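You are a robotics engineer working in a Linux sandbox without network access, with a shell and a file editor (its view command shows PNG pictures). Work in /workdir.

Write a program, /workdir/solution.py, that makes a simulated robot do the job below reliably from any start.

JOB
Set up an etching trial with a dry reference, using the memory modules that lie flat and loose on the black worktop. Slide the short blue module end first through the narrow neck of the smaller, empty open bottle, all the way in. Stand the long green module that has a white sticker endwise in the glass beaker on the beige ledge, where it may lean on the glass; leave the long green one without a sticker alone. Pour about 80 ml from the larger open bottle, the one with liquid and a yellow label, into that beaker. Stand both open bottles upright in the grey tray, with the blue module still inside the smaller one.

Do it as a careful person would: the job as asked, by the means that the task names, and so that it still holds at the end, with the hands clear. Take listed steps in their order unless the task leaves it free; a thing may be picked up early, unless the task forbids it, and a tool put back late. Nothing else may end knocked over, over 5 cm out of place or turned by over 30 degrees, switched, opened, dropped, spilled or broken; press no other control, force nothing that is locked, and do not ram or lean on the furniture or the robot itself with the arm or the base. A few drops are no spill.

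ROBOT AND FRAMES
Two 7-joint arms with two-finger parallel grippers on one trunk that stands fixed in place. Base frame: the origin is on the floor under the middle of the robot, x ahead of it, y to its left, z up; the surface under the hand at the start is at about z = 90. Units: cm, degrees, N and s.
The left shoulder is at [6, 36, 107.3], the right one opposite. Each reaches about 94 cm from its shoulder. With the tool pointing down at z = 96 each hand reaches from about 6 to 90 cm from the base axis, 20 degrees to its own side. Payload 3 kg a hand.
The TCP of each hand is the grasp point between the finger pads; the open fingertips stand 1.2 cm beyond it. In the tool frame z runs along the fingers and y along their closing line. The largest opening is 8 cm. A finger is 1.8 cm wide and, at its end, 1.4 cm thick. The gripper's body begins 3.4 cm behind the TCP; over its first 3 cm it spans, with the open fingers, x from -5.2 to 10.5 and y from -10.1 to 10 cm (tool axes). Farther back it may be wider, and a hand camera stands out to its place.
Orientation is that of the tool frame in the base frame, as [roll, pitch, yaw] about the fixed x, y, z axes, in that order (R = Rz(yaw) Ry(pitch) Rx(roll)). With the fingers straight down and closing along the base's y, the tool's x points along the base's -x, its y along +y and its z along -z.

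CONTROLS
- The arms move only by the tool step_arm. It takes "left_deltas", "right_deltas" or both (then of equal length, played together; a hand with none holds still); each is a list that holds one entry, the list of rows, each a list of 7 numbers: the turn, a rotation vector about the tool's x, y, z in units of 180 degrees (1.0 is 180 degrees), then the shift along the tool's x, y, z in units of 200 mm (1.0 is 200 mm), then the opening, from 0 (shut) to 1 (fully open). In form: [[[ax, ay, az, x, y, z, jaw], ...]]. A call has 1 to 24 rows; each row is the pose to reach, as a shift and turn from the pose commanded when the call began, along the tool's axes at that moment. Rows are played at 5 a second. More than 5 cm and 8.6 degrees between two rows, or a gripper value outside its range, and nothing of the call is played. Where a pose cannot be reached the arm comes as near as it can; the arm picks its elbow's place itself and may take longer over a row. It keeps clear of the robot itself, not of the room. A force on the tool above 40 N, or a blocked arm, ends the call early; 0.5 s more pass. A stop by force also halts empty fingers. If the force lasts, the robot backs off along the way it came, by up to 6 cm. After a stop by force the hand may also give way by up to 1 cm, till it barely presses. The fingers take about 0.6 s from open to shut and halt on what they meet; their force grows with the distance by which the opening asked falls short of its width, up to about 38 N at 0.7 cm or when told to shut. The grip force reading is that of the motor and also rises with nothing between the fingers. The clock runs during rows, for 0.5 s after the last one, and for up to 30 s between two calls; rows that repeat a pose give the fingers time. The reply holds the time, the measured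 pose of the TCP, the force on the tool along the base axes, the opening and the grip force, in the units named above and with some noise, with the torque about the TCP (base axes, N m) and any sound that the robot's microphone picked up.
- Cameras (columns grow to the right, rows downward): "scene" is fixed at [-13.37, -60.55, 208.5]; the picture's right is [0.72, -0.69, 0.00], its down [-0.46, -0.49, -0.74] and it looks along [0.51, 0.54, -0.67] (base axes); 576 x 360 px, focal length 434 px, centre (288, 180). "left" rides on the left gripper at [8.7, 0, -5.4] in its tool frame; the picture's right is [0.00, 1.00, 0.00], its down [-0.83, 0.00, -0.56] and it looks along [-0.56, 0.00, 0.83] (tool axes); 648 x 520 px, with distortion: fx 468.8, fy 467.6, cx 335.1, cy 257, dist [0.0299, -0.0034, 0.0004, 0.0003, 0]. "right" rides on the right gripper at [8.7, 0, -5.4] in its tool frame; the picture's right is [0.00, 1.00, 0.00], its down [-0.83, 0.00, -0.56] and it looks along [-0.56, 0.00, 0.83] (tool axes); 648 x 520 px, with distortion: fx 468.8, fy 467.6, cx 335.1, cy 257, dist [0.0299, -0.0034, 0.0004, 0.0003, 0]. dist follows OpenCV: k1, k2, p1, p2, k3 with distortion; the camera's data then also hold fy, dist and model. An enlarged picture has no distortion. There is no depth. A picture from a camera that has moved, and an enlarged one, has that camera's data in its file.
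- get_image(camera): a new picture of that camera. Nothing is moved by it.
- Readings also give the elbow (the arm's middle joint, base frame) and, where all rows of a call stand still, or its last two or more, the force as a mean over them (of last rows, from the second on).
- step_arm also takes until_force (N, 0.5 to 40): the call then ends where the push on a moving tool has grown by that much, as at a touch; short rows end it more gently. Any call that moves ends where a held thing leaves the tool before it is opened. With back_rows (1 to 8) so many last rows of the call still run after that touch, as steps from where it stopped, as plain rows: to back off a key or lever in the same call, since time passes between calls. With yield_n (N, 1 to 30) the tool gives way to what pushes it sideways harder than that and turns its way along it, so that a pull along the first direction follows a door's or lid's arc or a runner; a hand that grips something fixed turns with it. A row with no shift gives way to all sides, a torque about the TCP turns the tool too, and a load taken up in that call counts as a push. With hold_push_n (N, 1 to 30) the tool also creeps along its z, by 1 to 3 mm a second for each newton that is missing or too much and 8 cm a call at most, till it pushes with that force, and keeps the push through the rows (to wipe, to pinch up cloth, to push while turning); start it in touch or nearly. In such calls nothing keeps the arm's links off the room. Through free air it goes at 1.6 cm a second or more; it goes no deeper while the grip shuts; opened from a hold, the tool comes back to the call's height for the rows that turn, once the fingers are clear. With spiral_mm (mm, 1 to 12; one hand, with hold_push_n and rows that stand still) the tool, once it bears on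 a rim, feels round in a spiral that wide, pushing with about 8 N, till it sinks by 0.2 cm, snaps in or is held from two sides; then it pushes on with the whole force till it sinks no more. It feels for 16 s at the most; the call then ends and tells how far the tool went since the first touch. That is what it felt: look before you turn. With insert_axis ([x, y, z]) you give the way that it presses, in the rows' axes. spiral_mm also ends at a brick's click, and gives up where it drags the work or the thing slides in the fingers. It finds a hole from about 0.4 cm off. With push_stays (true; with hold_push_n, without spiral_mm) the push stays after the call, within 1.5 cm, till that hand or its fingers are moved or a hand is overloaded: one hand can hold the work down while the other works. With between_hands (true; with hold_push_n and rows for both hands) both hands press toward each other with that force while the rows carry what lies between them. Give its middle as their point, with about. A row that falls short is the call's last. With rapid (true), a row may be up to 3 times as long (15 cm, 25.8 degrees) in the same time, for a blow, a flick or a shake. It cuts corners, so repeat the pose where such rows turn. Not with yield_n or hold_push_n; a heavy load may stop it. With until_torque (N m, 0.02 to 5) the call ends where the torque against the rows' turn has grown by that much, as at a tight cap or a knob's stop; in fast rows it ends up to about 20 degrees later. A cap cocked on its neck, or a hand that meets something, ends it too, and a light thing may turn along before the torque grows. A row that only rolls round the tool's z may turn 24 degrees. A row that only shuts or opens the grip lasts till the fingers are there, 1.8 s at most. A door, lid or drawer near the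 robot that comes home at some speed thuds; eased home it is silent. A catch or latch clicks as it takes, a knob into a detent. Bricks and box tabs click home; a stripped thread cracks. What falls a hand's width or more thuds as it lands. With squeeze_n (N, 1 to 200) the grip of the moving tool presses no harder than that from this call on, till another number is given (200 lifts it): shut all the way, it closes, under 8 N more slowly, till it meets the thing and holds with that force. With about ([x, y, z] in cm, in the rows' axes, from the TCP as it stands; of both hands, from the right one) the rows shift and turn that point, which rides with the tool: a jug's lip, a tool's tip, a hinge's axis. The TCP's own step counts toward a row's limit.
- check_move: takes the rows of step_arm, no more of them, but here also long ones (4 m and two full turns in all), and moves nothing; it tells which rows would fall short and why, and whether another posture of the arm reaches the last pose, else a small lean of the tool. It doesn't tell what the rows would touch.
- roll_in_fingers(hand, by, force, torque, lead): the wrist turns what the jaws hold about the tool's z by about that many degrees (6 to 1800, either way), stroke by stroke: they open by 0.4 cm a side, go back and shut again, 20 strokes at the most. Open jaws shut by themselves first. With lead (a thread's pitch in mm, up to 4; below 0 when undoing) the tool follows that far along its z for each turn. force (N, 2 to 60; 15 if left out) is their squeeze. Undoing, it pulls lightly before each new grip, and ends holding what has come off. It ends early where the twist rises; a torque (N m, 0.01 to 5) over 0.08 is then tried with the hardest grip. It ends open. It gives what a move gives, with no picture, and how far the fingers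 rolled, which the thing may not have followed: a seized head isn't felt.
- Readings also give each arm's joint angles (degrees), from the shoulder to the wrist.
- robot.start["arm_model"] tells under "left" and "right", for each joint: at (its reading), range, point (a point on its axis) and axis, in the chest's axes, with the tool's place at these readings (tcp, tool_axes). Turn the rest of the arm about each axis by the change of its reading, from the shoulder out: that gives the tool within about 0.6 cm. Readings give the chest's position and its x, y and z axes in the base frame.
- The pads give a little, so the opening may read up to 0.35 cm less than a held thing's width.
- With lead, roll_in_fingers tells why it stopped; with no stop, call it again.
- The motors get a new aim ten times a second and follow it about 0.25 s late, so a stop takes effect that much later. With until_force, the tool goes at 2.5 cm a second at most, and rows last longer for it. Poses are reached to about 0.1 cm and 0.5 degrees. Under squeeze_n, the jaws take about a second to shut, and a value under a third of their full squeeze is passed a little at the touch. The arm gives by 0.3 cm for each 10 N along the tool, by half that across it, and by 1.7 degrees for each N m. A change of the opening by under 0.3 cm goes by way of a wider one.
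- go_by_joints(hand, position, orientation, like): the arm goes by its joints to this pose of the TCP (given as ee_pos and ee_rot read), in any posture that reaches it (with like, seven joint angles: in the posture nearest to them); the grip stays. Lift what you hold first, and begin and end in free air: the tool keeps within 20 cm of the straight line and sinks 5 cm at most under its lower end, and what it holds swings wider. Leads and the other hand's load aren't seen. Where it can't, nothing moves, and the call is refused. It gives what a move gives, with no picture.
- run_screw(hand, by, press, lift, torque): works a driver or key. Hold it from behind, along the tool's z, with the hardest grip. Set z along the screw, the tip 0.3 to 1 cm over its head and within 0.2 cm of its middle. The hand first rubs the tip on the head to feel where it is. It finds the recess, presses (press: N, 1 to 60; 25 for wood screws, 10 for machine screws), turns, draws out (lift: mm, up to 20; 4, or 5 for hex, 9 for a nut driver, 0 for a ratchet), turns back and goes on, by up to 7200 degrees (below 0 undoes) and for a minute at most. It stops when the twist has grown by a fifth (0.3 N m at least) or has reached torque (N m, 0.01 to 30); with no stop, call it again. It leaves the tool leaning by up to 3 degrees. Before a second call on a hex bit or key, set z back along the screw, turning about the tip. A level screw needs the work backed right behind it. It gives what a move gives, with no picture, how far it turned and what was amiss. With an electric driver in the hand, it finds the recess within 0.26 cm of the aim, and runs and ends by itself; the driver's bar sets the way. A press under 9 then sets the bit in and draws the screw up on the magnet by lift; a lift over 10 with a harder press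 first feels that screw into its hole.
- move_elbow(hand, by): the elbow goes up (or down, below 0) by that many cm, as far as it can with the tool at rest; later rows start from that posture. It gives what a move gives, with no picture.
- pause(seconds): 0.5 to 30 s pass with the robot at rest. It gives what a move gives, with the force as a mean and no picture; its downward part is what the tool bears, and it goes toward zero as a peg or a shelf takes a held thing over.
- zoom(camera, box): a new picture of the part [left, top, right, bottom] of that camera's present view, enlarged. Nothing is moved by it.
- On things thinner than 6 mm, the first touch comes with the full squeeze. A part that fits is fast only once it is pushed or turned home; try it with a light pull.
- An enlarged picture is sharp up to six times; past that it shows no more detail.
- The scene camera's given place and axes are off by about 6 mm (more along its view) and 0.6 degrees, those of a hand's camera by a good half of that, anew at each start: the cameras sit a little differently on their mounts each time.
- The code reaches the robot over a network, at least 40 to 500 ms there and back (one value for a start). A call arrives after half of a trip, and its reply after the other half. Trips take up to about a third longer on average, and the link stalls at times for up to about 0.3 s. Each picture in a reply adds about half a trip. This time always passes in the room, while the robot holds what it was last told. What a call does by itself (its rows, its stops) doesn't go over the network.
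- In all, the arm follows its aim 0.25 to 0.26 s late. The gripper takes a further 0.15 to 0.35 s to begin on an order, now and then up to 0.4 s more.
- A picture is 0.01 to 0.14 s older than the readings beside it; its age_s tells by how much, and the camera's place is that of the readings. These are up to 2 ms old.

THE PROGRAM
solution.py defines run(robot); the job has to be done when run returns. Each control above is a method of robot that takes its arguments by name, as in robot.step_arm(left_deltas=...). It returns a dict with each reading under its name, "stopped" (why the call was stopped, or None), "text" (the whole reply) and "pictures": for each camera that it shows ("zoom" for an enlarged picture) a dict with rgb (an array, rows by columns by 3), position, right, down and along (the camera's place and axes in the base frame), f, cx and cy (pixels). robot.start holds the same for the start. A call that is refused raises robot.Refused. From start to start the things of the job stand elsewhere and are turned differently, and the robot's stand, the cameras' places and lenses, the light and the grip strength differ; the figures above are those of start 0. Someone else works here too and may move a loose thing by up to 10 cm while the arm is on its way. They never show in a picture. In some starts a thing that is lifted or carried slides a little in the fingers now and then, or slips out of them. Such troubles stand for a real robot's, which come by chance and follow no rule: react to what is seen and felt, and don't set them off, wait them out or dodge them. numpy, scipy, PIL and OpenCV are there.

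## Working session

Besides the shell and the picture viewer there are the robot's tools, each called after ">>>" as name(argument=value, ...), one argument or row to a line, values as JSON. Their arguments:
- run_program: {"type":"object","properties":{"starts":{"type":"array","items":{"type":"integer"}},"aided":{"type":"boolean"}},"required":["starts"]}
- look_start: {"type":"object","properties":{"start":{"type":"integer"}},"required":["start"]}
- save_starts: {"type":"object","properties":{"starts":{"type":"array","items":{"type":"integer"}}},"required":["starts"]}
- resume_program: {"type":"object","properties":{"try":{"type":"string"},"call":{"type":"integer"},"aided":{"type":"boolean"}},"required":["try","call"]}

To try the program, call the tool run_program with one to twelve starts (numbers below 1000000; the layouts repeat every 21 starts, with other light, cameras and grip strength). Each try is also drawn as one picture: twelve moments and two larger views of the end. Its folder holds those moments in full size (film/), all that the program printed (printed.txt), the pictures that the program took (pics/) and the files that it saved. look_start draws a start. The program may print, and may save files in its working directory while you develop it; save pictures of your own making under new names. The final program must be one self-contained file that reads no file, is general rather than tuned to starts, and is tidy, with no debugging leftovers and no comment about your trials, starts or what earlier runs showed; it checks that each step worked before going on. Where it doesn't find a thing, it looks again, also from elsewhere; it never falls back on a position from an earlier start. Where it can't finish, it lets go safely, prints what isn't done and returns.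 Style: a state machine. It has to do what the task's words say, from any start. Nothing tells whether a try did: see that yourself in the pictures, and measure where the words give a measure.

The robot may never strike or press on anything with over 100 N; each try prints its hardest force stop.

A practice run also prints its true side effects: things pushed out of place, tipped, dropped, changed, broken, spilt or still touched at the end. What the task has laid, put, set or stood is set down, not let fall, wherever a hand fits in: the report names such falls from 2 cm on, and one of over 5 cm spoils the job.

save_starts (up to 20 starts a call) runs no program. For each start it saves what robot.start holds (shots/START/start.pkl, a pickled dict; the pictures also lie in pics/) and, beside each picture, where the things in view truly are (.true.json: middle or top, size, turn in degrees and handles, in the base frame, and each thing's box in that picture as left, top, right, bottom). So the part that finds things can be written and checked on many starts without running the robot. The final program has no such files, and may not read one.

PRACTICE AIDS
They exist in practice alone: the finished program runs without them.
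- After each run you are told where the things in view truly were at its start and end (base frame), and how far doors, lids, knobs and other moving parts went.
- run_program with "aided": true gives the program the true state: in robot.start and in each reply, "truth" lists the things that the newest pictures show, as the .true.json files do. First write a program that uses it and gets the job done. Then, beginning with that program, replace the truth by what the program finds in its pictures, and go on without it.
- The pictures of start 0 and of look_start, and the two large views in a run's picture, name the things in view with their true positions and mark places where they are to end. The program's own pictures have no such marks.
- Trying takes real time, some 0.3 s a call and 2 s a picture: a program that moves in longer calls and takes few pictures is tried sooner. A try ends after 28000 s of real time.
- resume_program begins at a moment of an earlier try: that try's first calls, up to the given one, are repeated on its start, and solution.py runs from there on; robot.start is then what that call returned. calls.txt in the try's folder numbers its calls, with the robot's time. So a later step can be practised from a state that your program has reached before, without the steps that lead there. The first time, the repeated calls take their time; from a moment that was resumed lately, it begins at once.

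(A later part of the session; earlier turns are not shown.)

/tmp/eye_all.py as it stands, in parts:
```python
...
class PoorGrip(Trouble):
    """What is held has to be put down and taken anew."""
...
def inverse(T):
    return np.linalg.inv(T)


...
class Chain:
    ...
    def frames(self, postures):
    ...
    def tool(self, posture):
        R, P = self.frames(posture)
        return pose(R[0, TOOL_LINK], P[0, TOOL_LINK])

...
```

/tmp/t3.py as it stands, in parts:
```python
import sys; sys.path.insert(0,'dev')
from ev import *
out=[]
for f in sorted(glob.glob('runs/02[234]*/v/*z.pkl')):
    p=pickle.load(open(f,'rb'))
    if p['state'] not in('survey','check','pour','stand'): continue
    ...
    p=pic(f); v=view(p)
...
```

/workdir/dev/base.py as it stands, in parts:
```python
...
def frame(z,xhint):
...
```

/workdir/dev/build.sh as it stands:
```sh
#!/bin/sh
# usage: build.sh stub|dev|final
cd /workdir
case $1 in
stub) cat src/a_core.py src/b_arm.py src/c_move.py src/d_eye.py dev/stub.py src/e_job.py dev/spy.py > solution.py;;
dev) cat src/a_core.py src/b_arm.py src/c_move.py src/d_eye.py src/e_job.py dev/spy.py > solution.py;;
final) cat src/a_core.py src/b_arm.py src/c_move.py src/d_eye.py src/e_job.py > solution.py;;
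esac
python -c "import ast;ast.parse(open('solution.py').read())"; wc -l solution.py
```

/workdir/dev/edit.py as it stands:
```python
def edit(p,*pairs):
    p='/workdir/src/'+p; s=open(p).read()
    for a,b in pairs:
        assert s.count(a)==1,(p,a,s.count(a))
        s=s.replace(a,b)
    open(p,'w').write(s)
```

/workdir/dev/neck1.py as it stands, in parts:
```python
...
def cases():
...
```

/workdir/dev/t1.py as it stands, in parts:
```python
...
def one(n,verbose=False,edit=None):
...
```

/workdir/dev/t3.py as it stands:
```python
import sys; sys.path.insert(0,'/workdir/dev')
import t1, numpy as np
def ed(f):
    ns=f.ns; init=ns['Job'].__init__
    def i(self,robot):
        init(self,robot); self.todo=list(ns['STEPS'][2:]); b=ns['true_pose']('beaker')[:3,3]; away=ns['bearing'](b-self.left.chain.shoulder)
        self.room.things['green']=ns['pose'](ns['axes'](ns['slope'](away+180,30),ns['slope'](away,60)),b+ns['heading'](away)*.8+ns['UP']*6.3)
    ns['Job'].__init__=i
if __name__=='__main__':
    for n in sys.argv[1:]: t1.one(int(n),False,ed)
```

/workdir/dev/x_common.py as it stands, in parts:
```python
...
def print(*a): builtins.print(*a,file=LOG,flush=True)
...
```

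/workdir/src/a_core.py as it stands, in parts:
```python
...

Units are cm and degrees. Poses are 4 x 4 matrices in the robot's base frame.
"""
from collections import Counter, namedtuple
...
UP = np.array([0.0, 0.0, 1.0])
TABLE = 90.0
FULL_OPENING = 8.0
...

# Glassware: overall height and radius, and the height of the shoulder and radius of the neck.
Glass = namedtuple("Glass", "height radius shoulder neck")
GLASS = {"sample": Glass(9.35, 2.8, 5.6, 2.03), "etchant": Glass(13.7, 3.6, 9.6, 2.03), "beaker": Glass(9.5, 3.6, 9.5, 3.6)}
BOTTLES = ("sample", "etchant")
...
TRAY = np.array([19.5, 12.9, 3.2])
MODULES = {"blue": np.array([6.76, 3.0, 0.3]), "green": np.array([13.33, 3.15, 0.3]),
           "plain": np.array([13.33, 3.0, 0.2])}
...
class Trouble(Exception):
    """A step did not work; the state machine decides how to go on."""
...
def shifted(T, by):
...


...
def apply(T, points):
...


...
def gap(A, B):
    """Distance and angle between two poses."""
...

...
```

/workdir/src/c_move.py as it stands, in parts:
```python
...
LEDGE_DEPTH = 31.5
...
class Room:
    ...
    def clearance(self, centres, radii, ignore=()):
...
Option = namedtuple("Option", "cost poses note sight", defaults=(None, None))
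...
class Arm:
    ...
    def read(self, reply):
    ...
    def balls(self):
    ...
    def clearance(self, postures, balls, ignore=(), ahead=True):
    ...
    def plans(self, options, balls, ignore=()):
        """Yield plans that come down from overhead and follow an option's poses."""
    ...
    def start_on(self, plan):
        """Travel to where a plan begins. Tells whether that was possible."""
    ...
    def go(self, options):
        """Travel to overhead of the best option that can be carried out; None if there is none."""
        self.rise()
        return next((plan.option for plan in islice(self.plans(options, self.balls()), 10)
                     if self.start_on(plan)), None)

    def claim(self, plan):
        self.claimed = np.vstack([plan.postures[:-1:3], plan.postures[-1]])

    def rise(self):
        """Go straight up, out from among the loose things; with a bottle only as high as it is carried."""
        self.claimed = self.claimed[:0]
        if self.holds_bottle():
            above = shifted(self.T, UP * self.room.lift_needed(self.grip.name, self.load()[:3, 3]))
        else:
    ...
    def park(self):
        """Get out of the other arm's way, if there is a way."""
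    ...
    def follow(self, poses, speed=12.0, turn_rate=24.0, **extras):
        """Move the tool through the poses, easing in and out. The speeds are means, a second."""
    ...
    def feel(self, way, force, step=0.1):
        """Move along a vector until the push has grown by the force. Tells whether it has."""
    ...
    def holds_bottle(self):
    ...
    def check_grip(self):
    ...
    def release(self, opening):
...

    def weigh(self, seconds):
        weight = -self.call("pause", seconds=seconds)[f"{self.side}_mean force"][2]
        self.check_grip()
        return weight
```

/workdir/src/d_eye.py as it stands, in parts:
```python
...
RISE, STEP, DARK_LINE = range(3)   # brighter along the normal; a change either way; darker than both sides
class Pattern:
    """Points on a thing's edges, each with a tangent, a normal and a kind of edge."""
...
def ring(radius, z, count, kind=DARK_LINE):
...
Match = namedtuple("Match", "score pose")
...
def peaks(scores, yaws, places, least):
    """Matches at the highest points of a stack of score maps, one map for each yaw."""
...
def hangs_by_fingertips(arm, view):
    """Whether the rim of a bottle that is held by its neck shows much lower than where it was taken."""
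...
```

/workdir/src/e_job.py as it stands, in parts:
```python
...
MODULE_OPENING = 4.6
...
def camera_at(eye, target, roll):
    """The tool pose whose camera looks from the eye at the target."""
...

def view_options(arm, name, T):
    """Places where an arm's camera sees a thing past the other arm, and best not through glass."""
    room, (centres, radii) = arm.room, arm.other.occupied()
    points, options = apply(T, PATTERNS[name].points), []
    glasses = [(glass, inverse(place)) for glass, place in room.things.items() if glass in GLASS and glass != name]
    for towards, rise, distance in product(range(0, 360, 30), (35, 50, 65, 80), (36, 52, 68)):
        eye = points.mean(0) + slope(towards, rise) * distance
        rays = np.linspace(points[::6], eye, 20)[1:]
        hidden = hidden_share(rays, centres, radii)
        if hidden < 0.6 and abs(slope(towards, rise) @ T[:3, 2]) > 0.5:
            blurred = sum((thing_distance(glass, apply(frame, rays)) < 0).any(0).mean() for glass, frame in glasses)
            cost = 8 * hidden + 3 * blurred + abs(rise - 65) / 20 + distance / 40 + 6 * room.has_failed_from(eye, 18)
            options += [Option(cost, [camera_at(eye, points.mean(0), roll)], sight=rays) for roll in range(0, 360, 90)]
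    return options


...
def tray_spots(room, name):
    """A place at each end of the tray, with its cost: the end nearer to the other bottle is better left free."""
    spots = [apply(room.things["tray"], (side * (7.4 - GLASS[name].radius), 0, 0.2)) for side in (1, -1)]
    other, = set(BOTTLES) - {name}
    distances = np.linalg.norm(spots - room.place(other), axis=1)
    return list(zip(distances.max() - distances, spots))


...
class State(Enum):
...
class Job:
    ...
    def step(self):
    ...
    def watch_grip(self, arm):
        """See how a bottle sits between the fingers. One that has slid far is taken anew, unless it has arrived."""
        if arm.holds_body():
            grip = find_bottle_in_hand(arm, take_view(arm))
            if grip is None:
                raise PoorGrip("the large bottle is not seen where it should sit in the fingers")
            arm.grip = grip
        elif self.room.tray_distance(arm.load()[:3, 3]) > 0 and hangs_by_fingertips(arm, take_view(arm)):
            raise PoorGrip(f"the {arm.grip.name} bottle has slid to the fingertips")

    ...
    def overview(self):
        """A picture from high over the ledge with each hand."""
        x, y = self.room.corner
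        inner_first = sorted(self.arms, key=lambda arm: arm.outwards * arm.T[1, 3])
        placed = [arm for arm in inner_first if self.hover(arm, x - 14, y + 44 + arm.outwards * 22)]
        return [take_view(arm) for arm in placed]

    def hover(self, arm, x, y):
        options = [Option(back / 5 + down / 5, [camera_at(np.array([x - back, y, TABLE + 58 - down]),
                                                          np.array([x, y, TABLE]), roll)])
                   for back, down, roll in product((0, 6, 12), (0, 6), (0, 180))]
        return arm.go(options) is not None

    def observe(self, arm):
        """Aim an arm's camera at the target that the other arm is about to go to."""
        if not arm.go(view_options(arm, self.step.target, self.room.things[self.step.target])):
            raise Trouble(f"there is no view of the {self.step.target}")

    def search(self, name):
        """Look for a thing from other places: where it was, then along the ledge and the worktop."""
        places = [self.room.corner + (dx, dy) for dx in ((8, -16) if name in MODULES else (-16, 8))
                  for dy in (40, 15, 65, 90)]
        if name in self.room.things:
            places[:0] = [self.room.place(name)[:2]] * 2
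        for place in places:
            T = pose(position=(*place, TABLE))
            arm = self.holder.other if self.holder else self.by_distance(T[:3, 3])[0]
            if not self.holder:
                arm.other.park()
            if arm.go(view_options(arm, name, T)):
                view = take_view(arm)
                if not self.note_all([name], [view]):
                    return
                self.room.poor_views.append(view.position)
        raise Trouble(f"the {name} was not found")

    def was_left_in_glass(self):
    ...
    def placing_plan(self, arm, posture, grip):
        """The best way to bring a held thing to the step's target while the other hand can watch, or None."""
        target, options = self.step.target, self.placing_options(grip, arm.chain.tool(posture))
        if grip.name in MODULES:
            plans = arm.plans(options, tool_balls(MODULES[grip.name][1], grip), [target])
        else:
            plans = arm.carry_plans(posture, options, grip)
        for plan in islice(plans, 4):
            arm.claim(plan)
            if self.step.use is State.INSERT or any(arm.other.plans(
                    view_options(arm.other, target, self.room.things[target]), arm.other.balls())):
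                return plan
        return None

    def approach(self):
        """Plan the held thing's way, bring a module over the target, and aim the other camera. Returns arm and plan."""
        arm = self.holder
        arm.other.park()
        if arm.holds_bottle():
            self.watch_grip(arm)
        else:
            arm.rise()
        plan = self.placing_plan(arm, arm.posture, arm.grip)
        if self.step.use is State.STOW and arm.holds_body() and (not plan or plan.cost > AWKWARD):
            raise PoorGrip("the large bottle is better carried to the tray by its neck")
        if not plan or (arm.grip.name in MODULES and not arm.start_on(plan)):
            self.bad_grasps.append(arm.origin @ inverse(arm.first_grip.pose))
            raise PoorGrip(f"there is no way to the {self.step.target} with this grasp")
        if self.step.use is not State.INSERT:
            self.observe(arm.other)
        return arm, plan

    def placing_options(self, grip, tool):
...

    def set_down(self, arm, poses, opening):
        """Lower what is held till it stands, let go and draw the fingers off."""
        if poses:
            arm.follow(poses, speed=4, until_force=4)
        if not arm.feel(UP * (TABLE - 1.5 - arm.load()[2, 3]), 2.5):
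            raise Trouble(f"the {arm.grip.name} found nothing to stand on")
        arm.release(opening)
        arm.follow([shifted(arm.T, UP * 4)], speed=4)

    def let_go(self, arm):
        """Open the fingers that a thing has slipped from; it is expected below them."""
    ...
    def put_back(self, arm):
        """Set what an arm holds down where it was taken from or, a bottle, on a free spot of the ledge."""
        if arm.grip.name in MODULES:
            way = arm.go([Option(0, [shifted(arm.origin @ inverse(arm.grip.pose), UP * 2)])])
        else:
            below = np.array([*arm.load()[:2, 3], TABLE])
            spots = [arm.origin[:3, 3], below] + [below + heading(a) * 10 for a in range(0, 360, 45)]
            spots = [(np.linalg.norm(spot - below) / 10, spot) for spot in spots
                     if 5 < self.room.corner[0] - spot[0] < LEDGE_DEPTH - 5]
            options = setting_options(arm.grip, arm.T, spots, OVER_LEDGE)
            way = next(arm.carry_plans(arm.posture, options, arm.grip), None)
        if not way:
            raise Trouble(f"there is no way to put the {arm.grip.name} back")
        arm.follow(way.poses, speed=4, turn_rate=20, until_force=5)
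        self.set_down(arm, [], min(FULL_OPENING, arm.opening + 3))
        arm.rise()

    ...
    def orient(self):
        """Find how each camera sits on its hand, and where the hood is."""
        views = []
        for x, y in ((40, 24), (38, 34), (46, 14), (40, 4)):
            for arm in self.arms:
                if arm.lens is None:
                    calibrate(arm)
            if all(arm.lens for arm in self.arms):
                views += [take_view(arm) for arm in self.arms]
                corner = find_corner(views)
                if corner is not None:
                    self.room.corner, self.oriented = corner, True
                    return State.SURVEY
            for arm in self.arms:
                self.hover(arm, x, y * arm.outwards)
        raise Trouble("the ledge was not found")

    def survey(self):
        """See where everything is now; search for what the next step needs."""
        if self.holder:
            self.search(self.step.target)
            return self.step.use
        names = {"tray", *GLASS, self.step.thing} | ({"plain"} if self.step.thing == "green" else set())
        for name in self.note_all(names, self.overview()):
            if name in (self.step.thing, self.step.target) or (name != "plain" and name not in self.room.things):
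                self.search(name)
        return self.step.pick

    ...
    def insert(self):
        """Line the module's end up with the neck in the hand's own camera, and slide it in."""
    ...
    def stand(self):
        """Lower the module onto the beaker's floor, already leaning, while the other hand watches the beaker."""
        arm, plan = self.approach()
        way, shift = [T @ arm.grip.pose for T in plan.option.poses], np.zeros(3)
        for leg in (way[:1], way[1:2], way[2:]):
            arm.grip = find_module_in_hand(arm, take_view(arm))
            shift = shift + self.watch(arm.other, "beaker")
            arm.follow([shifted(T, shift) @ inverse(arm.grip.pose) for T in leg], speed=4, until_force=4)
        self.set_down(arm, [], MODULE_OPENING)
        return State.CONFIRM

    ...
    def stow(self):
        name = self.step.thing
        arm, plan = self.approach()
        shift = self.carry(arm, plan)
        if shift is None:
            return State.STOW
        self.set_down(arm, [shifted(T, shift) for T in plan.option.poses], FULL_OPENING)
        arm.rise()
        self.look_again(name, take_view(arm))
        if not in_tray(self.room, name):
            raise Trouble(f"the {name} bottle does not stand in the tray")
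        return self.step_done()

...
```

```bash
cd /workdir; echo "def hangs_by_fingertips(arm,view): return False" >> dev/stub.py; cat > dev/neck2.py <<'E'
exec(open('/workdir/dev/neck1.py').read().split("if __name__")[0])
class A:
    load=Arm.load
for p,v,name,g,mount,B,e in cases():
    a=A(); a.T=p['T'][p['side']]; a.grip=g
    print(p['file'][-23:],'slide %.1f'%-e[2],end=''); r=hangs_by_fingertips(a,v)
    if r: print('      -> SLID')
E
OMP_NUM_THREADS=1 timeout 500 python -u dev/neck2.py; export OMP_NUM_THREADS=1; (timeout 3000 python -u dev/t3.py 3 9 12 1 4 6 8 11 14 16 18 > /tmp/t3a.txt 2>&1 &) ; (timeout 3000 python -u dev/t3.py 10 0 2 5 7 13 15 17 19 20 > /tmp/t3b.txt 2>&1 &); sleep 200; cat /tmp/t3a.txt /tmp/t3b.txt
```

```text
028_start348/v/000_neck slide 1.9  neck 0.73 0.16
      -> SLID
028_start348/v/001_neck slide 0.1  neck 0.27 0.57
028_start348/v/002_neck slide 0.1  neck 0.26 0.60
028_start348/v/003_neck slide 0.6  neck 0.17 0.59
028_start348/v/004_neck slide 0.7  neck 0.20 0.58
028_start348/v/005_neck slide 1.1  neck 0.67 0.30
      -> SLID
028_start348/v/006_neck slide 1.1  neck 0.66 0.29
      -> SLID
028_start348/v/007_neck slide 1.7  neck 0.71 0.18
      -> SLID
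028_start348/v/008_neck slide 1.6  neck 0.74 0.27
      -> SLID
029_start345/v/000_neck slide 0.1  neck 0.19 0.42
029_start345/v/001_neck slide 0.1  neck 0.16 0.42
029_start345/v/002_neck slide 0.1  neck 0.10 0.40
029_start345/v/003_neck slide 0.6  neck -0.03 0.43
029_start345/v/004_neck slide 0.5  neck 0.03 0.45
029_start345/v/007_neck slide 1.6  neck 0.51 0.11
      -> SLID
029_start345/v/008_neck slide 1.6  neck 0.45 0.18
      -> SLID
030_start311/v/000_neck slide 0.1  neck 0.59 0.70
030_start311/v/001_neck slide 0.0  neck 0.52 0.58
030_start311/v/002_neck slide 0.1  neck 0.53 0.63
030_start311/v/003_neck slide 0.5  neck 0.63 0.50
030_start311/v/004_neck slide 0.4  neck 0.61 0.51
030_start311/v/005_neck slide 1.0  neck 0.50 0.49
030_start311/v/006_neck slide 1.0  neck 0.50 0.48
030_start311/v/007_neck slide 1.6  neck 0.49 0.52
030_start311/v/008_neck slide 1.6  neck 0.52 0.52
031_start318/v/000_neck slide 0.0  neck 0.12 0.47
031_start318/v/001_neck slide 0.0  neck 0.12 0.43
031_start318/v/002_neck slide 0.1  neck 0.14 0.47
031_start318/v/003_neck slide 0.4  neck 0.04 0.47
031_start318/v/004_neck slide 0.4  neck 0.03 0.45
031_start318/v/005_neck slide 0.9  neck 0.18 0.21
031_start318/v/006_neck slide 0.9  neck 0.30 0.20
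3 |pi l c1.5 y-120 p20 s34 |po l c2.6 y-134 p20 tw-30 h2 s18 |st l c11.4 y-104 p20 h2 s12 <STOW: the large bottle is better carried to the tray by its neck> |re |pi l c0.8 y90 p90 s39 |st l c3.8 y89 p90 h2 s16 |pi l c1.4 y119 p90 s26 |st l c4.1 y119 p90 h2 s43 <The job is done.> <END real 87> go 55
9 |pi l c1.3 y45 p20 s22 |po l c4.0 y-14 p20 tw60 h2 s20 |st l c10.1 y14 p20 h12 s22 <STOW: the large bottle is better carried to the tray by its neck> |re |pi l c0.8 y119 p90 s43 |st l c4.5 y119 p90 h6 s18 |pi l c1.2 y29 p90 s55 |st l c4.4 y59 p90 h3 s45 <The job is done.> <END real 57> go 59
12 |pi l c0.8 y-135 p20 s35 |po l c3.1 y-135 p20 tw0 h2 s12 |st l c11.1 y-164 p20 h12 s40 <STOW: the large bottle is better carried to the tray by its neck> |re |pi r c1.4 y-149 p90 s45 |st r c3.8 y-149 p90 h2 s34 |pi r c2.8 y-120 p70 s17 |st r c4.2 y-150 p70 h2 s13 <The job is done.> <END real 46> go 67
10 |pi l c1.3 y-135 p20 s53 |po l c3.0 y-135 p20 tw0 h2 s13 |st l c10.8 y-164 p20 h12 s50 <STOW: the large bottle is better carried to the tray by its neck> |re |pi l c0.7 y59 p90 s21 |st l c3.9 y59 p90 h2 s23 |pi r c1.4 y-120 p90 s20 |st r c3.5 y-119 p90 h2 s22 <The job is done.> <END real 44> go 46
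0 |pi r c1.6 y29 p20 s33 |po r c2.7 y0 p20 tw0 h2 s35 |st r c4.3 y-59 p20 h2 s34 |pi r c0.7 y-120 p90 s50 |st r c4.5 y-120 p90 h2 s15 <The job is done.> <END real 26> go 28
2 |pi l c2.4 y59 p20 s18 |po l c2.5 y60 p20 tw0 h2 s18 |st l c5.1 y-150 p20 h2 s20 |pi l c1.1 y59 p90 s26 |st l c3.8 y60 p90 h2 s39 <The job is done.> <END real 31> go 41
5 |pi l c1.1 y-165 p20 s49 |po l c4.6 y-90 p20 tw30 h2 s19 |st l c4.4 y-119 p20 h2 s23 |pi l c1.2 y59 p90 s62 |st l c3.5 y59 p90 h2 s20 <The job is done.> <END real 54> go 35
7 |pi l c1.0 y-120 p20 s39 |po l c2.8 y-120 p20 tw-30 h3 s16 |st l c6.1 y120 p20 h2 s43 |pi l c1.2 y59 p90 s25 |st l c3.4 y60 p90 h2 s37 <The job is done.> <END real 28> go 35
```

```bash
cd /workdir; cp -r src old/src_028dbg; sed -i '/^ *print("  /d' src/*.py; dev/build.sh final; awk 'length>120 {print FILENAME":"FNR": "$0}' src/*.py; python -m pyflakes solution.py 2>&1 | head; python - <<'E'
import ast,re,collections
s=open('/workdir/solution.py').read(); t=ast.parse(s)
names=collections.Counter(re.findall(r'[A-Za-z_]\w*',s))
for n in ast.walk(t):
    if isinstance(n,(ast.FunctionDef,ast.ClassDef)) and names[n.name]<2: print('unused def',n.name)
    if isinstance(n,ast.Name) and isinstance(n.ctx,ast.Store) and names[n.id]<2: print('unused var',n.id,n.lineno)
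    if isinstance(n,ast.Attribute) and isinstance(n.ctx,ast.Store) and names[n.attr]<2: print('unused attr',n.attr)
    if isinstance(n,(ast.Import,ast.ImportFrom)):
        for a in n.names:
            if names[a.asname or a.name]<2: print('unused import',a.name)
    if isinstance(n,ast.FunctionDef):
        loads={x.id for x in ast.walk(n) if isinstance(x,ast.Name) and isinstance(x.ctx,ast.Load)}
        for x in ast.walk(n):
            if isinstance(x,ast.Name) and isinstance(x.ctx,ast.Store) and x.id not in loads and x.id!='_': print('unused local',n.name,x.id)
        for a in n.args.args:
            if a.arg not in loads: print('unused arg',n.name,a.arg)
E
grep -n "print(" solution.py
```

```text
1868 solution.py
src/a_core.py:23: GLASS = {"sample": Glass(9.35, 2.8, 5.6, 2.03), "etchant": Glass(13.7, 3.6, 9.6, 2.03), "beaker": Glass(9.5, 3.6, 9.5, 3.6)}
src/d_eye.py:120:     "blue": Face([((x - 0.53, x + 0.53), ys) for x in (-2.46, -0.9, 0.81, 2.45) for ys in ((-1.13, -0.41), (0.05, 0.78))],
src/d_eye.py:124:     "plain": Face([((side * x - 0.5, side * x + 0.5), (-0.62, 0.52)) for x in (1.44, 2.81, 4.17, 5.55) for side in (1, -1)],
src/d_eye.py:184: NECK = Pattern([ring(radius, 9.35, 72, STEP) for radius in (1.77, 2.02)], 0.05, 0.25)   # the small bottle's, from close by
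src/d_eye.py:185: # The large bottle's rim as the hand that holds it sees it, from where the fingers are: both edges, and the dark band between.
src/d_eye.py:346:     return [Match(score, T @ upper) for score, T in peaks(np.array(scores), yaws, places[margin:-margin, margin:-margin], 0.3)]
python3.13: No module named pyflakes
unused arg hover self
unused arg set_down self
unused def orient
unused def survey
unused def pick_module
unused def confirm
unused def pick_bottle
unused def stow
unused def regrip
unused def recover
unused def give_up
1435:                print(f"{state.name}: {trouble}")
1449:        print(f"Done: {self.todo.pop(0).words}.")
1772:        print(f"The {name} module is not seen standing in the {glass}.")
1810:                print(f"At {tilt:.1f} degrees {self.poured:.0f} ml have been poured.")
1841:        print("The job is done.")
1862:            print(f"The hand could not be emptied: {trouble}")
1863:        print("Not done:", "; ".join(step.words for step in self.todo) or "the last check")
```

```bash
cd /workdir; cat > /tmp/ed2.py <<'E'
import sys; sys.path.insert(0,'/workdir/dev')
from edit import edit
edit('a_core.py',
('''Units are cm and degrees. Poses are 4 x 4 matrices in the robot's base frame.
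''','''The class Job, at the end, is the state machine. It rests on a model of the arms and the room, by
which every move is planned, and on edge patterns of the things, by which the hand cameras find them.
Units are cm and degrees. Poses are 4 x 4 matrices in the robot's base frame.
'''),
('''# Glassware: overall height and radius, and the height of the shoulder and radius of the neck.
''','''# Glassware: overall height and radius, and the height of the shoulder and radius of the neck.
# "sample" is the small bottle, "etchant" the large one.
'''),
('''GLASS = {"sample": Glass(9.35, 2.8, 5.6, 2.03), "etchant": Glass(13.7, 3.6, 9.6, 2.03), "beaker": Glass(9.5, 3.6, 9.5, 3.6)}''',
'''GLASS = {"sample": Glass(9.35, 2.8, 5.6, 2.03), "etchant": Glass(13.7, 3.6, 9.6, 2.03),
         "beaker": Glass(9.5, 3.6, 9.5, 3.6)}'''),
('''MODULES = {''','''# Length, width and thickness. "green" is the long module with the sticker, "plain" the one without.
MODULES = {'''),
)
edit('d_eye.py',
('''for x in (-2.46, -0.9, 0.81, 2.45) for ys in''','''for x in (-2.46, -0.9, 0.81, 2.45)
                  for ys in'''),
('''for x in (1.44, 2.81, 4.17, 5.55) for side in (1, -1)],''','''for x in (1.44, 2.81, 4.17, 5.55)
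                   for side in (1, -1)],'''),
('''NECK = Pattern([ring(radius, 9.35, 72, STEP) for radius in (1.77, 2.02)], 0.05, 0.25)   # the small bottle's, from close by
# The large bottle's rim as the hand that holds it sees it, from where the fingers are: both edges, and the dark band between.
''','''# The small bottle's rim from close by.
NECK = Pattern([ring(radius, 9.35, 72, STEP) for radius in (1.77, 2.02)], 0.05, 0.25)
# A held bottle's rim, at its height over the grasp that pours: both edges, and the dark band between.
'''),
('''    return [Match(score, T @ upper) for score, T in peaks(np.array(scores), yaws, places[margin:-margin, margin:-margin], 0.3)]''',
'''    matches = peaks(np.array(scores), yaws, places[margin:-margin, margin:-margin], 0.3)
    return [Match(score, T @ upper) for score, T in matches]'''),
)
edit('c_move.py',
('''    def weigh(self, seconds):''','''    def set_down(self, opening):
        """Lower what is held till it stands, let go and draw the fingers off."""
        if not self.feel(UP * (TABLE - 1.5 - self.load()[2, 3]), 2.5):
            raise Trouble(f"the {self.grip.name} found nothing to stand on")
        self.release(opening)
        self.follow([shifted(self.T, UP * 4)], speed=4)

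    def weigh(self, seconds):'''),
)
edit('e_job.py',
('''    def set_down(self, arm, poses, opening):
        """Lower what is held till it stands, let go and draw the fingers off."""
        if poses:
            arm.follow(poses, speed=4, until_force=4)
        if not arm.feel(UP * (TABLE - 1.5 - arm.load()[2, 3]), 2.5):
            raise Trouble(f"the {arm.grip.name} found nothing to stand on")
        arm.release(opening)
        arm.follow([shifted(arm.T, UP * 4)], speed=4)

''',''),
('self.set_down(arm, [], min(FULL_OPENING, arm.opening + 3))','arm.set_down(min(FULL_OPENING, arm.opening + 3))'),
('self.set_down(arm, [], MODULE_OPENING)','arm.set_down(MODULE_OPENING)'),
('''        self.set_down(arm, [shifted(T, shift) for T in plan.option.poses], FULL_OPENING)
''','''        arm.follow([shifted(T, shift) for T in plan.option.poses], speed=4, until_force=4)
        arm.set_down(FULL_OPENING)
'''),
('''    def hover(self, arm, x, y):
        options = [Option(back / 5 + down / 5, [camera_at(np.array([x - back, y, TABLE + 58 - down]),
                                                          np.array([x, y, TABLE]), roll)])
                   for back, down, roll in product((0, 6, 12), (0, 6), (0, 180))]
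        return arm.go(options) is not None

''',''),
('''def view_options(arm, name, T):''','''def hover_options(x, y):
    """Places where a camera looks down on a spot from high above."""
    spot = np.array([x, y, TABLE])
    return [Option(back / 5 + down / 5, [camera_at(spot + (-back, 0, 58 - down), spot, roll)])
            for back, down, roll in product((0, 6, 12), (0, 6), (0, 180))]


def view_options(arm, name, T):'''),
('self.hover(arm, x - 14, y + 44 + arm.outwards * 22)','arm.go(hover_options(x - 14, y + 44 + arm.outwards * 22))'),
('self.hover(arm, x, y * arm.outwards)','arm.go(hover_options(x, y * arm.outwards))'),
('''        print(f"Done: {self.todo.pop(0).words}.")
''','''        print(f"Done: {self.step.words}.")
        self.todo.pop(0)
'''),
('''unless it has arrived."""
''','''unless it has arrived."""
        arm.check_grip()
'''),
('''    """A place at each end of the tray, with its cost: the end nearer to the other bottle is better left free."""
    spots = [apply(room.things["tray"], (side * (7.4 - GLASS[name].radius), 0, 0.2)) for side in (1, -1)]
''','''    """A place at each end of the tray, with its cost.

    The end nearer to the other bottle is better left free, and so is one that juts out over the ledge's edge.
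    """
    spots = apply(room.things["tray"], [(side * (7.4 - GLASS[name].radius), 0, 0.2) for side in (1, -1)])
'''),
('''    return list(zip(distances.max() - distances, spots))''','''    jutting = np.maximum(room.corner[0] - LEDGE_DEPTH + 2 - spots[:, 0], 0)
    return list(zip(distances.max() - distances + 8 * jutting, spots))'''),
)
E
python /tmp/ed2.py; dev/build.sh final; awk 'length>120 {print FILENAME":"FNR": "$0}' src/*.py; cat /tmp/t3a.txt /tmp/t3b.txt | sort -n; python - <<'E'
import json,glob,numpy as np
for n in range(21):
    T={}
    for f in glob.glob(f'/workdir/shots/{n}/pics/*.true.json'):
        t=json.load(open(f)); t=t['things'] if isinstance(t,dict) else t
        for x in t: T[x['name']]=x
    try:
        t=T['laptop tray']; edge=T['column stand']['centre'][0]-98.9+63.2-31.5
        c=abs(np.cos(np.radians(t['yaw'])))
        print(n,'%.1f %.1f'%(t['centre'][0]-3.8*c-edge,t['centre'][0]-4.6*c-edge),end=' | ')
    except KeyError as e: print(n,e,end=' | ')
E
```

```text
1883 solution.py
0 |pi r c1.6 y29 p20 s33 |po r c2.7 y0 p20 tw0 h2 s35 |st r c4.3 y-59 p20 h2 s34 |pi r c0.7 y-120 p90 s50 |st r c4.5 y-120 p90 h2 s15 <The job is done.> <END real 26> go 28
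1 |pi r c3.1 y45 p20 s23 |po r c3.4 y15 p20 tw0 h2 s24 |st r c4.8 y-14 p20 h5 s28 r c4.8 y15 p20 h5 s18 r c5.7 y45 p20 h5 s14 |pi l c1.2 y119 p90 s57 |st l c3.6 y119 p90 h2 s32 <The job is done.> <END real 31> go 38
2 |pi l c2.4 y59 p20 s18 |po l c2.5 y60 p20 tw0 h2 s18 |st l c5.1 y-150 p20 h2 s20 |pi l c1.1 y59 p90 s26 |st l c3.8 y60 p90 h2 s39 <The job is done.> <END real 31> go 41
3 |pi l c1.5 y-120 p20 s34 |po l c2.6 y-134 p20 tw-30 h2 s18 |st l c11.4 y-104 p20 h2 s12 <STOW: the large bottle is better carried to the tray by its neck> |re |pi l c0.8 y90 p90 s39 |st l c3.8 y89 p90 h2 s16 |pi l c1.4 y119 p90 s26 |st l c4.1 y119 p90 h2 s43 <The job is done.> <END real 87> go 55
5 |pi l c1.1 y-165 p20 s49 |po l c4.6 y-90 p20 tw30 h2 s19 |st l c4.4 y-119 p20 h2 s23 |pi l c1.2 y59 p90 s62 |st l c3.5 y59 p90 h2 s20 <The job is done.> <END real 54> go 35
7 |pi l c1.0 y-120 p20 s39 |po l c2.8 y-120 p20 tw-30 h3 s16 |st l c6.1 y120 p20 h2 s43 |pi l c1.2 y59 p90 s25 |st l c3.4 y60 p90 h2 s37 <The job is done.> <END real 28> go 35
9 |pi l c1.3 y45 p20 s22 |po l c4.0 y-14 p20 tw60 h2 s20 |st l c10.1 y14 p20 h12 s22 <STOW: the large bottle is better carried to the tray by its neck> |re |pi l c0.8 y119 p90 s43 |st l c4.5 y119 p90 h6 s18 |pi l c1.2 y29 p90 s55 |st l c4.4 y59 p90 h3 s45 <The job is done.> <END real 57> go 59
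10 |pi l c1.3 y-135 p20 s53 |po l c3.0 y-135 p20 tw0 h2 s13 |st l c10.8 y-164 p20 h12 s50 <STOW: the large bottle is better carried to the tray by its neck> |re |pi l c0.7 y59 p90 s21 |st l c3.9 y59 p90 h2 s23 |pi r c1.4 y-120 p90 s20 |st r c3.5 y-119 p90 h2 s22 <The job is done.> <END real 44> go 46
12 |pi l c0.8 y-135 p20 s35 |po l c3.1 y-135 p20 tw0 h2 s12 |st l c11.1 y-164 p20 h12 s40 <STOW: the large bottle is better carried to the tray by its neck> |re |pi r c1.4 y-149 p90 s45 |st r c3.8 y-149 p90 h2 s34 |pi r c2.8 y-120 p70 s17 |st r c4.2 y-150 p70 h2 s13 <The job is done.> <END real 46> go 67
13 |pi r c2.6 y-14 p30 s51 |po r c2.7 y-29 p30 tw30 h2 s32 |st r c4.0 y-30 p30 h2 s47 |pi l c1.3 y29 p90 s33 |st l c3.5 y30 p90 h2 s35 <The job is done.> <END real 32> go 41
0 7.2 7.1 | 1 6.0 6.0 | 2 5.8 5.4 | 3 5.5 5.5 | 4 7.5 7.4 | 5 8.2 8.2 | 6 15.4 14.7 | 7 14.0 14.0 | 8 9.0 8.9 | 9 8.3 8.3 | 10 7.5 7.3 | 11 5.5 5.4 | 12 7.3 7.1 | 13 6.9 6.6 | 14 10.2 10.2 | 15 6.3 6.2 | 16 8.5 8.4 | 17 4.9 4.1 | 18 6.4 6.3 | 19 6.7 6.6 | 20 7.3 7.2 | 
```

```bash
cd /workdir; while pgrep -f "dev/t3.py [0-9]" >/dev/null; do sleep 5; done; cat /tmp/t3a.txt /tmp/t3b.txt | sort -n | grep -E '^(4|6|8|11|1[4-9]|20) '; export OMP_NUM_THREADS=1; (timeout 250 python -u dev/t1.py 12 > /tmp/t1a.txt 2>&1 &); timeout 250 python -u dev/t1.py 0; sleep 30; cat /tmp/t1a.txt
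```

```text
Still running in the background as job /tmp/bash_jobs.1000/a4593d5ac44a (pid 2179).
```

```bash
ps aux | grep -E "t[13].py" | cut -c1-200; cat /tmp/t3a.txt /tmp/t3b.txt | sort -n | grep -E '^(4|6|8|11|1[4-9]|20) '; cat /tmp/bash_jobs.1000/a4593d5ac44a/stdout
```

```text
agent     2109  0.0  0.0   7696  3204 ?        S    12:00   0:00 timeout 3000 python -u dev/t3.py 3 9 12 1 4 6 8 11 14 16 18
4 |pi l c1.9 y75 p20 s30 |po l c3.6 y60 p20 tw0 h2 s31 |st l c5.0 y119 p20 h3 s39 |pi l c1.1 y-59 p90 s28 |st l c4.3 y-60 p90 h5 s29 <The job is done.> <END real 81> go 37
6 |pi l c1.5 y45 p20 s27 |po l c2.2 y44 p20 tw0 h2 s28 |st l c3.5 y44 p20 h2 s40 |pi r c0.5 y-90 p90 s32 |st r c3.6 y-120 p90 h2 s33 <The job is done.> <END real 10> go 30
8 |pi l c0.8 y119 p20 s35 |po l c5.2 y60 p20 tw0 h2 s35 |st l c4.9 y60 p20 h5 s34 |pi r c0.9 y-149 p90 s26 |st r c3.6 y-119 p90 h2 s27 <The job is done.> <END real 49> go 41
15 |pi r c1.8 y-14 p20 s61 |po r c2.4 y-29 p20 tw0 h2 s36 |st r c5.0 y-59 p20 h5 s34 |pi l c1.9 y-59 p70 s27 |st l c4.5 y-59 p70 h2 s27 <The job is done.> <END real 35> go 35
17 |pi l c0.9 y105 p20 s46 |po l c2.7 y90 p20 tw0 h2 s40 |st l c3.8 y89 p20 h2 s30 |pi r c2.3 y-120 p70 s49 |st r c3.1 y-120 p70 h2 s50 <The job is done.> <END real 15> go 39
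19 |pi l c1.4 y-120 p20 s44 |po l c2.8 y-119 p20 tw-30 h2 s22 |st l c3.8 y-119 p20 h2 s22 |pi l c1.6 y-30 p90 s31 |st l c3.8 y-59 p90 h2 s26 <The job is done.> <END real 26> go 37
20 |pi l c1.1 y180 p20 s32 |po l c3.4 y-135 p20 tw-30 h2 s19 |st l c4.6 y-134 p20 h2 s17 |pi l c1.5 y29 p90 s22 |st l c3.7 y30 p90 h2 s29 <The job is done.> <END real 91> go 42
```

```bash
cd /workdir; kill -- -$(cat /tmp/bash_jobs.1000/a4593d5ac44a/pid); cat > dev/t4.py <<'E'
import sys,time; sys.path.insert(0,'/workdir/dev')
import t1,t3
t0=time.time()
def ed(f):
    t3.ed(f); ns=f.ns; old=ns['print']
    def pr(*a):
        l=' '.join(map(str,a)); old(*a)
        if 'go_b' not in l: print('%4.0f'%(time.time()-t0),l[:150],flush=True)
    ns['print']=pr
    pp=ns['Job'].placing_plan
    def q(self,arm,posture,grip):
        t=time.time(); r=pp(self,arm,posture,grip); print('      plan',arm.side,r and round(r.cost,1),'%.1fs'%(time.time()-t),flush=True); return r
    ns['Job'].placing_plan=q
t1.one(int(sys.argv[1]),False,ed)
E
OMP_NUM_THREADS=1 timeout 200 python -u dev/t4.py 11 | tail -70; tail -3 /tmp/t3a.txt
```

```text
   0 == orient real 0
   0 == survey real 0
   0 == pick_bottle real 0
      plan left 3.8 0.5s
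      plan left 4.1 1.0s
      plan left 3.8 0.8s
      plan left 4.0 0.4s
      plan right 2.8 0.8s
      plan right 3.7 0.4s
      plan right 3.3 1.0s
      plan right 2.7 1.0s
   8   14 step r  t 26.9  [35.39, 23.79, 108.7] F [0, 0, 0] open 8.0 q [59, 8, 5, 118, -128, 23, -43]  
   8   15 step r  t 28.4  [36.81, 25.2, 106.7] F [0, 0, 0] open 8.0 q [58, 12, 5, 115, -131, 24, -41]  
   8   16 step r {'until_force': 4} t 31.7  [36.8, 25.21, 97.0] F [0, 0, 0] open 8.0 q [58, 21, 7, 116, -142, 33, -29]  
   8   17 step r  t 32.8  [36.8, 25.21, 97.0] F [0, 0, 0] open 7.0 q [58, 21, 7, 116, -142, 33, -29]  
   8   18 step r  t 34.5  [36.8, 25.21, 99.0] F [0, 0, 0] open 7.0 q [58, 19, 7, 116, -140, 31, -31]  
   8 == pour real 8
   8   19 pause {'seconds': 30} t 64.5 L [0, 0, -3.4] 8.0 R [0, 0, -3.4] 7.0 real 0.0
   8   20 pause {'seconds': 30} t 94.5 L [0, 0, -3.4] 8.0 R [0, 0, -3.4] 7.0 real 0.0
      plan right 3.0 0.8s
  10   23 step r  t 101.2  [37.13, 20.98, 99.5] F [0, 0, 0] open 7.0 q [64, 17, 7, 121, -102, 54, -45]  
  10   24 step r  t 106.5  [39.15, 21.53, 102.88] F [0, 0, 0] open 7.0 q [42, 24, 21, 94, -9, 64, -129]  
  10   25 step r  t 109.4  [40.01, 21.75, 104.31] F [0, 0, 0] open 7.0 q [40, 34, 23, 76, -1, 84, -134]  
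  10   26 pause {'seconds': 5} t 114.4 L [0, 0, np.float64(-2.999278)] 8.0 R [0, 0, np.float64(-2.999278)] 7.0 real 0.0
  10   27 pause {'seconds': 30} t 144.4 L [0, 0, np.float64(-2.999278)] 8.0 R [0, 0, np.float64(-2.999278)] 7.0 real 0.0
  10 At 86.5 degrees 41 ml have been poured.
  10   28 step r  t 145.7  [40.19, 21.8, 104.85] F [0, 0, 0] open 7.0 q [40, 37, 23, 70, 1, 91, -135]  
  10   29 pause {'seconds': 5} t 150.7 L [0, 0, np.float64(-2.615999999999999)] 8.0 R [0, 0, np.float64(-2.615999999999999)] 7.0 real 0.0
  10   30 pause {'seconds': 30} t 180.7 L [0, 0, np.float64(-2.615999999999999)] 8.0 R [0, 0, np.float64(-2.615999999999999)] 7.0 real 0.0
  10 At 91.0 degrees 80 ml have been poured.
  10   31 step r  t 186.0  [37.13, 20.98, 99.5] F [0, 0, 0] open 7.0 q [66, 17, 5, 121, -102, 54, -45]  
  10 Done: 80 ml into the beaker.
  10 == stow real 10
      plan right 4.7 1.9s
  21 STOW: there is no view of the tray
  21 == recover real 21
  21 == survey real 21
 100 SURVEY: the tray was not found
 100 == recover real 100
 100 == survey real 100
 173 SURVEY: the tray was not found
 173 == recover real 173
 173 == survey real 173
14 |pi l c1.8 y-165 p20 s47 |po l c3.3 y-120 p20 tw-30 h2 s16 |st l c4.3 y-89 p20 h2 s16 |pi r c0.8 y-120 p90 s32 |st r c4.1 y-119 p90 h2 s33 <The job is done.> <END real 27> go 35
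16 |pi r c1.4 y0 p20 s52 |po r c2.2 y0 p20 tw0 h2 s26 |st r c4.0 y0 p20 h2 s18 |pi r c0.7 y-59 p90 s39 |st r c3.7 y-59 p90 h2 s18 <The job is done.> <END real 11> go 29
18 |pi l c0.9 y90 p20 s32 |po l c4.0 y75 p20 tw30 h2 s32 l c3.3 y60 p20 tw30 h2 s32 l c3.3 y30 p20 tw0 h2 s32 |st l c5.0 y-30 p20 h5 s14 |pi l c1.0 y59 p90 s48 |st l c4.0 y59 p90 h2 s41 <The job is done.> <END real 36> go 44
```

```bash
cd /workdir; grep '^11 ' /tmp/t3a.txt; cat > /tmp/d11.py <<'E'
import sys,time; sys.path.insert(0,'/workdir/dev')
import t1,t3,numpy as np
def ed(f):
    t3.ed(f); ns=f.ns
    def stow(self):
        L,R=self.left,self.right
        print('left',L.posture.round(),L.T[:3,3],'right',R.posture.round(),R.T[:3,3])
        print('clear',L.clearance(L.posture[None],L.balls(),ahead=False),L.clearance(L.posture[None],L.balls()), 'claimed',len(R.claimed))
        print('L joints',L.chain.frames(L.posture)[1][0].round()); print('R joints',R.chain.frames(R.posture)[1][0].round())
        route=ns['Arm'].route
        def r(s,goal,gap):
            t=time.time(); w=route(s,goal,gap); print('  route',s.side,goal.round(),s.chain.tool(goal)[:3,3].round(),gap,w and len(w),'%.1f'%(time.time()-t)); return w
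        ns['Arm'].route=r
        tr=ns['Arm'].travel
        def t(s,route):
            ok=tr(s,route); print('  travel',ok); return ok
        ns['Arm'].travel=t
        L.park(); sys.exit()
    ns['Job'].stow=stow
t1.one(11,False,ed)
E
OMP_NUM_THREADS=1 timeout 200 python -u /tmp/d11.py
```

```text
11 |pi r c2.8 y45 p20 s22 |po r c3.0 y15 p20 tw0 h2 s23 |st r c4.7 y-14 p20 h2 s25 <STOW: there is no view of the tray> |re <SURVEY: the tray was not found> |re <SURVEY: the tray was not found> |re <SURVEY: the tray was not found> |re <SURVEY: the tray was not found> |re <SURVEY: the tray was not found> |re |st r c4.6 y-14 p20 h2 s25 |pi r c1.0 y-120 p90 s52 |st r c3.8 y-120 p90 h2 s37 <The job is done.> <END real 503> go 47
left [ 37. -35. -45. 127.  -3.  80. -92.] [ 47.23  43.21 118.2 ] right [  66.   17.    5.  121. -102.   54.  -45.] [37.13 20.98 99.5 ]
clear [2.9] [2.9] claimed 15
L joints [[  6.  36. 107.]
 [  6.  36. 107.]
 [  6.  36. 107.]
 [ -1.  49. 137.]
 [ 38.  50. 138.]
 [ 38.  50. 138.]
 [ 47.  43. 118.]]
R joints [[  6. -36. 107.]
 [  6. -36. 107.]
 [  6. -36. 107.]
 [ 12. -20. 135.]
 [ 22.  10. 112.]
 [ 22.  10. 112.]
 [ 37.  21. 100.]]
  route left [   8.  -35.  -40.  112.  -22.   95. -119.] [ 33.  68. 127.] 3.5 None 0.2
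  route left [   8.  -35.  -40.  112.  -22.   95. -119.] [ 33.  68. 127.] 1.75 None 0.3
  route left [  8. -35. -40. 112. -22.  95. -74.] [ 33.  68. 127.] 3.5 None 0.2
  route left [  8. -35. -40. 112. -22.  95. -74.] [ 33.  68. 127.] 1.75 2 0.0
  travel True
```

```bash
cd /workdir; sed -i 's/        L.park(); sys.exit()/        try: real(self)\n        finally:\n            print("left",L.posture.round(),L.T[:3,3],L.clearance(L.posture[None],L.balls(),ahead=False)); sys.exit()/; s/^    def stow(self):/    real=ns["Job"].stow\n    def stow(self):/' /tmp/d11.py; OMP_NUM_THREADS=1 timeout 200 python -u /tmp/d11.py | tail -28
```

```text
 [ 22.  10. 112.]
 [ 37.  21. 100.]]
  route left [   8.  -35.  -40.  112.  -22.   95. -119.] [ 33.  68. 127.] 3.5 None 0.2
  route left [   8.  -35.  -40.  112.  -22.   95. -119.] [ 33.  68. 127.] 1.75 None 0.3
  route left [  8. -35. -40. 112. -22.  95. -74.] [ 33.  68. 127.] 3.5 None 0.2
  route left [  8. -35. -40. 112. -22.  95. -74.] [ 33.  68. 127.] 1.75 2 0.0
  travel True
  route left [  68.   10.  -38.   76.    9.  102. -149.] [ 52.   3. 129.] 3.5 None 0.3
  route left [  68.   10.  -38.   76.    9.  102. -149.] [ 52.   3. 129.] 1.75 None 0.3
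  route left [ 34.  30.  16.  66.  18. 130.  61.] [ 38.  -7. 116.] 3.5 None 0.3
  route left [ 34.  30.  16.  66.  18. 130.  61.] [ 38.  -7. 116.] 1.75 None 0.3
  route left [ 32.  30.   7.  69.  26. 132.  49.] [ 42.  -3. 116.] 3.5 None 0.3
  route left [ 32.  30.   7.  69.  26. 132.  49.] [ 42.  -3. 116.] 1.75 None 0.4
  route left [  51.    2.    8.   78.  -17.  101. -131.] [ 40.  -6. 133.] 3.5 None 0.3
  route left [  51.    2.    8.   78.  -17.  101. -131.] [ 40.  -6. 133.] 1.75 None 0.3
  route left [ 12.  38.  51.  67.   6. 127.  73.] [ 38.  -7. 116.] 3.5 None 0.3
  route left [ 12.  38.  51.  67.   6. 127.  73.] [ 38.  -7. 116.] 1.75 None 0.3
  route left [  54.    6.  -21.  102.   13.   90. -149.] [ 47.   3. 112.] 3.5 None 0.3
  route left [  54.    6.  -21.  102.   13.   90. -149.] [ 47.   3. 112.] 1.75 None 0.3
  route left [  14.    9.   23.   76.    0.  101. -143.] [ 52.   3. 129.] 3.5 None 0.3
  route left [  14.    9.   23.   76.    0.  101. -143.] [ 52.   3. 129.] 1.75 None 0.3
  route left [ 56.  31. -17.  65.  28. 134.  52.] [ 38.  -7. 116.] 3.5 None 0.3
  route left [ 56.  31. -17.  65.  28. 134.  52.] [ 38.  -7. 116.] 1.75 None 0.3
  route left [ 15.  26.  49.  78.   4. 120.  76.] [ 32.  -9. 117.] 3.5 None 0.3
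  route left [ 15.  26.  49.  78.   4. 120.  76.] [ 32.  -9. 117.] 1.75 None 0.3
  route left [  94.   21.  -77.   75.   23.  105. -158.] [ 52.   3. 129.] 3.5 None 0.3
  route left [  94.   21.  -77.   75.   23.  105. -158.] [ 52.   3. 129.] 1.75 None 0.3
left [  8. -35. -40. 112. -22.  95. -74.] [ 33.    68.17 127.29] [1.6]
```

```bash
cd /workdir; cat > /tmp/ed3.py <<'E'
import sys; sys.path.insert(0,'/workdir/dev')
from edit import edit
edit('c_move.py',
('''        """Travel to overhead of the best option that can be carried out; None if there is none."""
        self.rise()
        return next((plan.option for plan in islice(self.plans(options, self.balls()), 10)
                     if self.start_on(plan)), None)
''','''        """Travel to overhead of the best option that can be carried out; None if there is none.

        When the best ten have no way there, only those are tried that lie somewhere else.
        """
        self.rise()
        tried = []
        for plan in islice(self.plans(options, self.balls()), 120):
            if len(tried) < 10 or min(gap(plan.poses[0], T)[0] for T in tried) > 12:
                if self.start_on(plan):
                    return plan.option
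                tried.append(plan.poses[0])
        return None
'''))
edit('e_job.py',
('''    def observe(self, arm):
        """Aim an arm's camera at the target that the other arm is about to go to."""
        if not arm.go(view_options(arm, self.step.target, self.room.things[self.step.target])):
            raise Trouble(f"there is no view of the {self.step.target}")
''','''    def target_views(self, arm):
        """Places for an arm's camera to watch the target that the other arm is about to go to."""
        return view_options(arm, self.step.target, self.room.things[self.step.target])
'''),
('''            if self.step.use is State.INSERT or any(arm.other.plans(
                    view_options(arm.other, target, self.room.things[target]), arm.other.balls())):
''','''            if self.step.use is State.INSERT or any(arm.other.plans(self.target_views(arm.other), arm.other.balls())):
'''),
('''        if not plan or (arm.grip.name in MODULES and not arm.start_on(plan)):
            self.bad_grasps.append(arm.origin @ inverse(arm.first_grip.pose))
            raise PoorGrip(f"there is no way to the {self.step.target} with this grasp")
        if self.step.use is not State.INSERT:
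            self.observe(arm.other)
        return arm, plan
''','''        if (plan and (arm.holds_bottle() or arm.start_on(plan))
                and (self.step.use is State.INSERT or arm.other.go(self.target_views(arm.other)))):
            return arm, plan
        self.bad_grasps.append(arm.origin @ inverse(arm.first_grip.pose))
        raise PoorGrip(f"there is no way to the {self.step.target} with this grasp")
'''),
('''        raise Trouble(f"the {name} was not found")
''','''        if self.holder:
            raise PoorGrip(f"both hands are needed to look for the {name}")
        raise Trouble(f"the {name} was not found")
'''),
)
E
python /tmp/ed3.py; dev/build.sh final; awk 'length>120 {print FILENAME":"FNR": "$0}' src/*.py; export OMP_NUM_THREADS=1; (timeout 280 python -u dev/t1.py 12 > /tmp/t1a.txt 2>&1 &); timeout 280 python -u dev/t1.py 11 0; sleep 5; cat /tmp/t1a.txt
```

```text
1890 solution.py
11 |pi r c2.8 y72 p45 s30 |in r c2.3 y75 p45 s34 |co |pi l c3.3 y81 p45 s24 |st l c3.7 y-60 p65 s15 |co |pi r c2.8 y45 p20 s22 |po r c3.0 y15 p20 tw0 h2 s23 |st r c4.6 y-14 p20 h2 s25 |pi r c1.0 y-120 p90 s52 |st r c3.8 y-120 p90 h2 s37 <The job is done.> <END real 29> go 84
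0 |pi r c3.9 y72 p45 s31 |in r c3.6 y-89 p45 s14 |co |pi r c3.8 y81 p45 s38 |st r c2.7 y-14 p65 s22 |co |pi r c1.5 y14 p20 s56 |po r c2.8 y0 p20 tw0 h2 s38 |st r c4.3 y-59 p20 h2 s34 |pi r c0.7 y-120 p90 s50 |st r c4.5 y-120 p90 h2 s15 <The job is done.> <END real 19> go 62
12 |pi l c2.9 y72 p45 s26 |in l c1.5 y-90 p45 s41 |co |pi r c3.0 y81 p45 s39 |st r c3.6 y134 p25 s53 |co |pi l c1.0 y-149 p20 s41 |po l c2.4 y-150 p20 tw-30 h2 s30 |st l c17.1 y-179 p20 h16 s43 <STOW: the large bottle is better carried to the tray by its neck> |re |pi l c1.6 y-150 p70 s23 |st l c3.9 y-150 p70 h2 s25 |pi r c2.5 y-120 p70 s18 |st r c4.2 y-150 p70 h2 s13 <The job is done.> <END real 44> go 101
```

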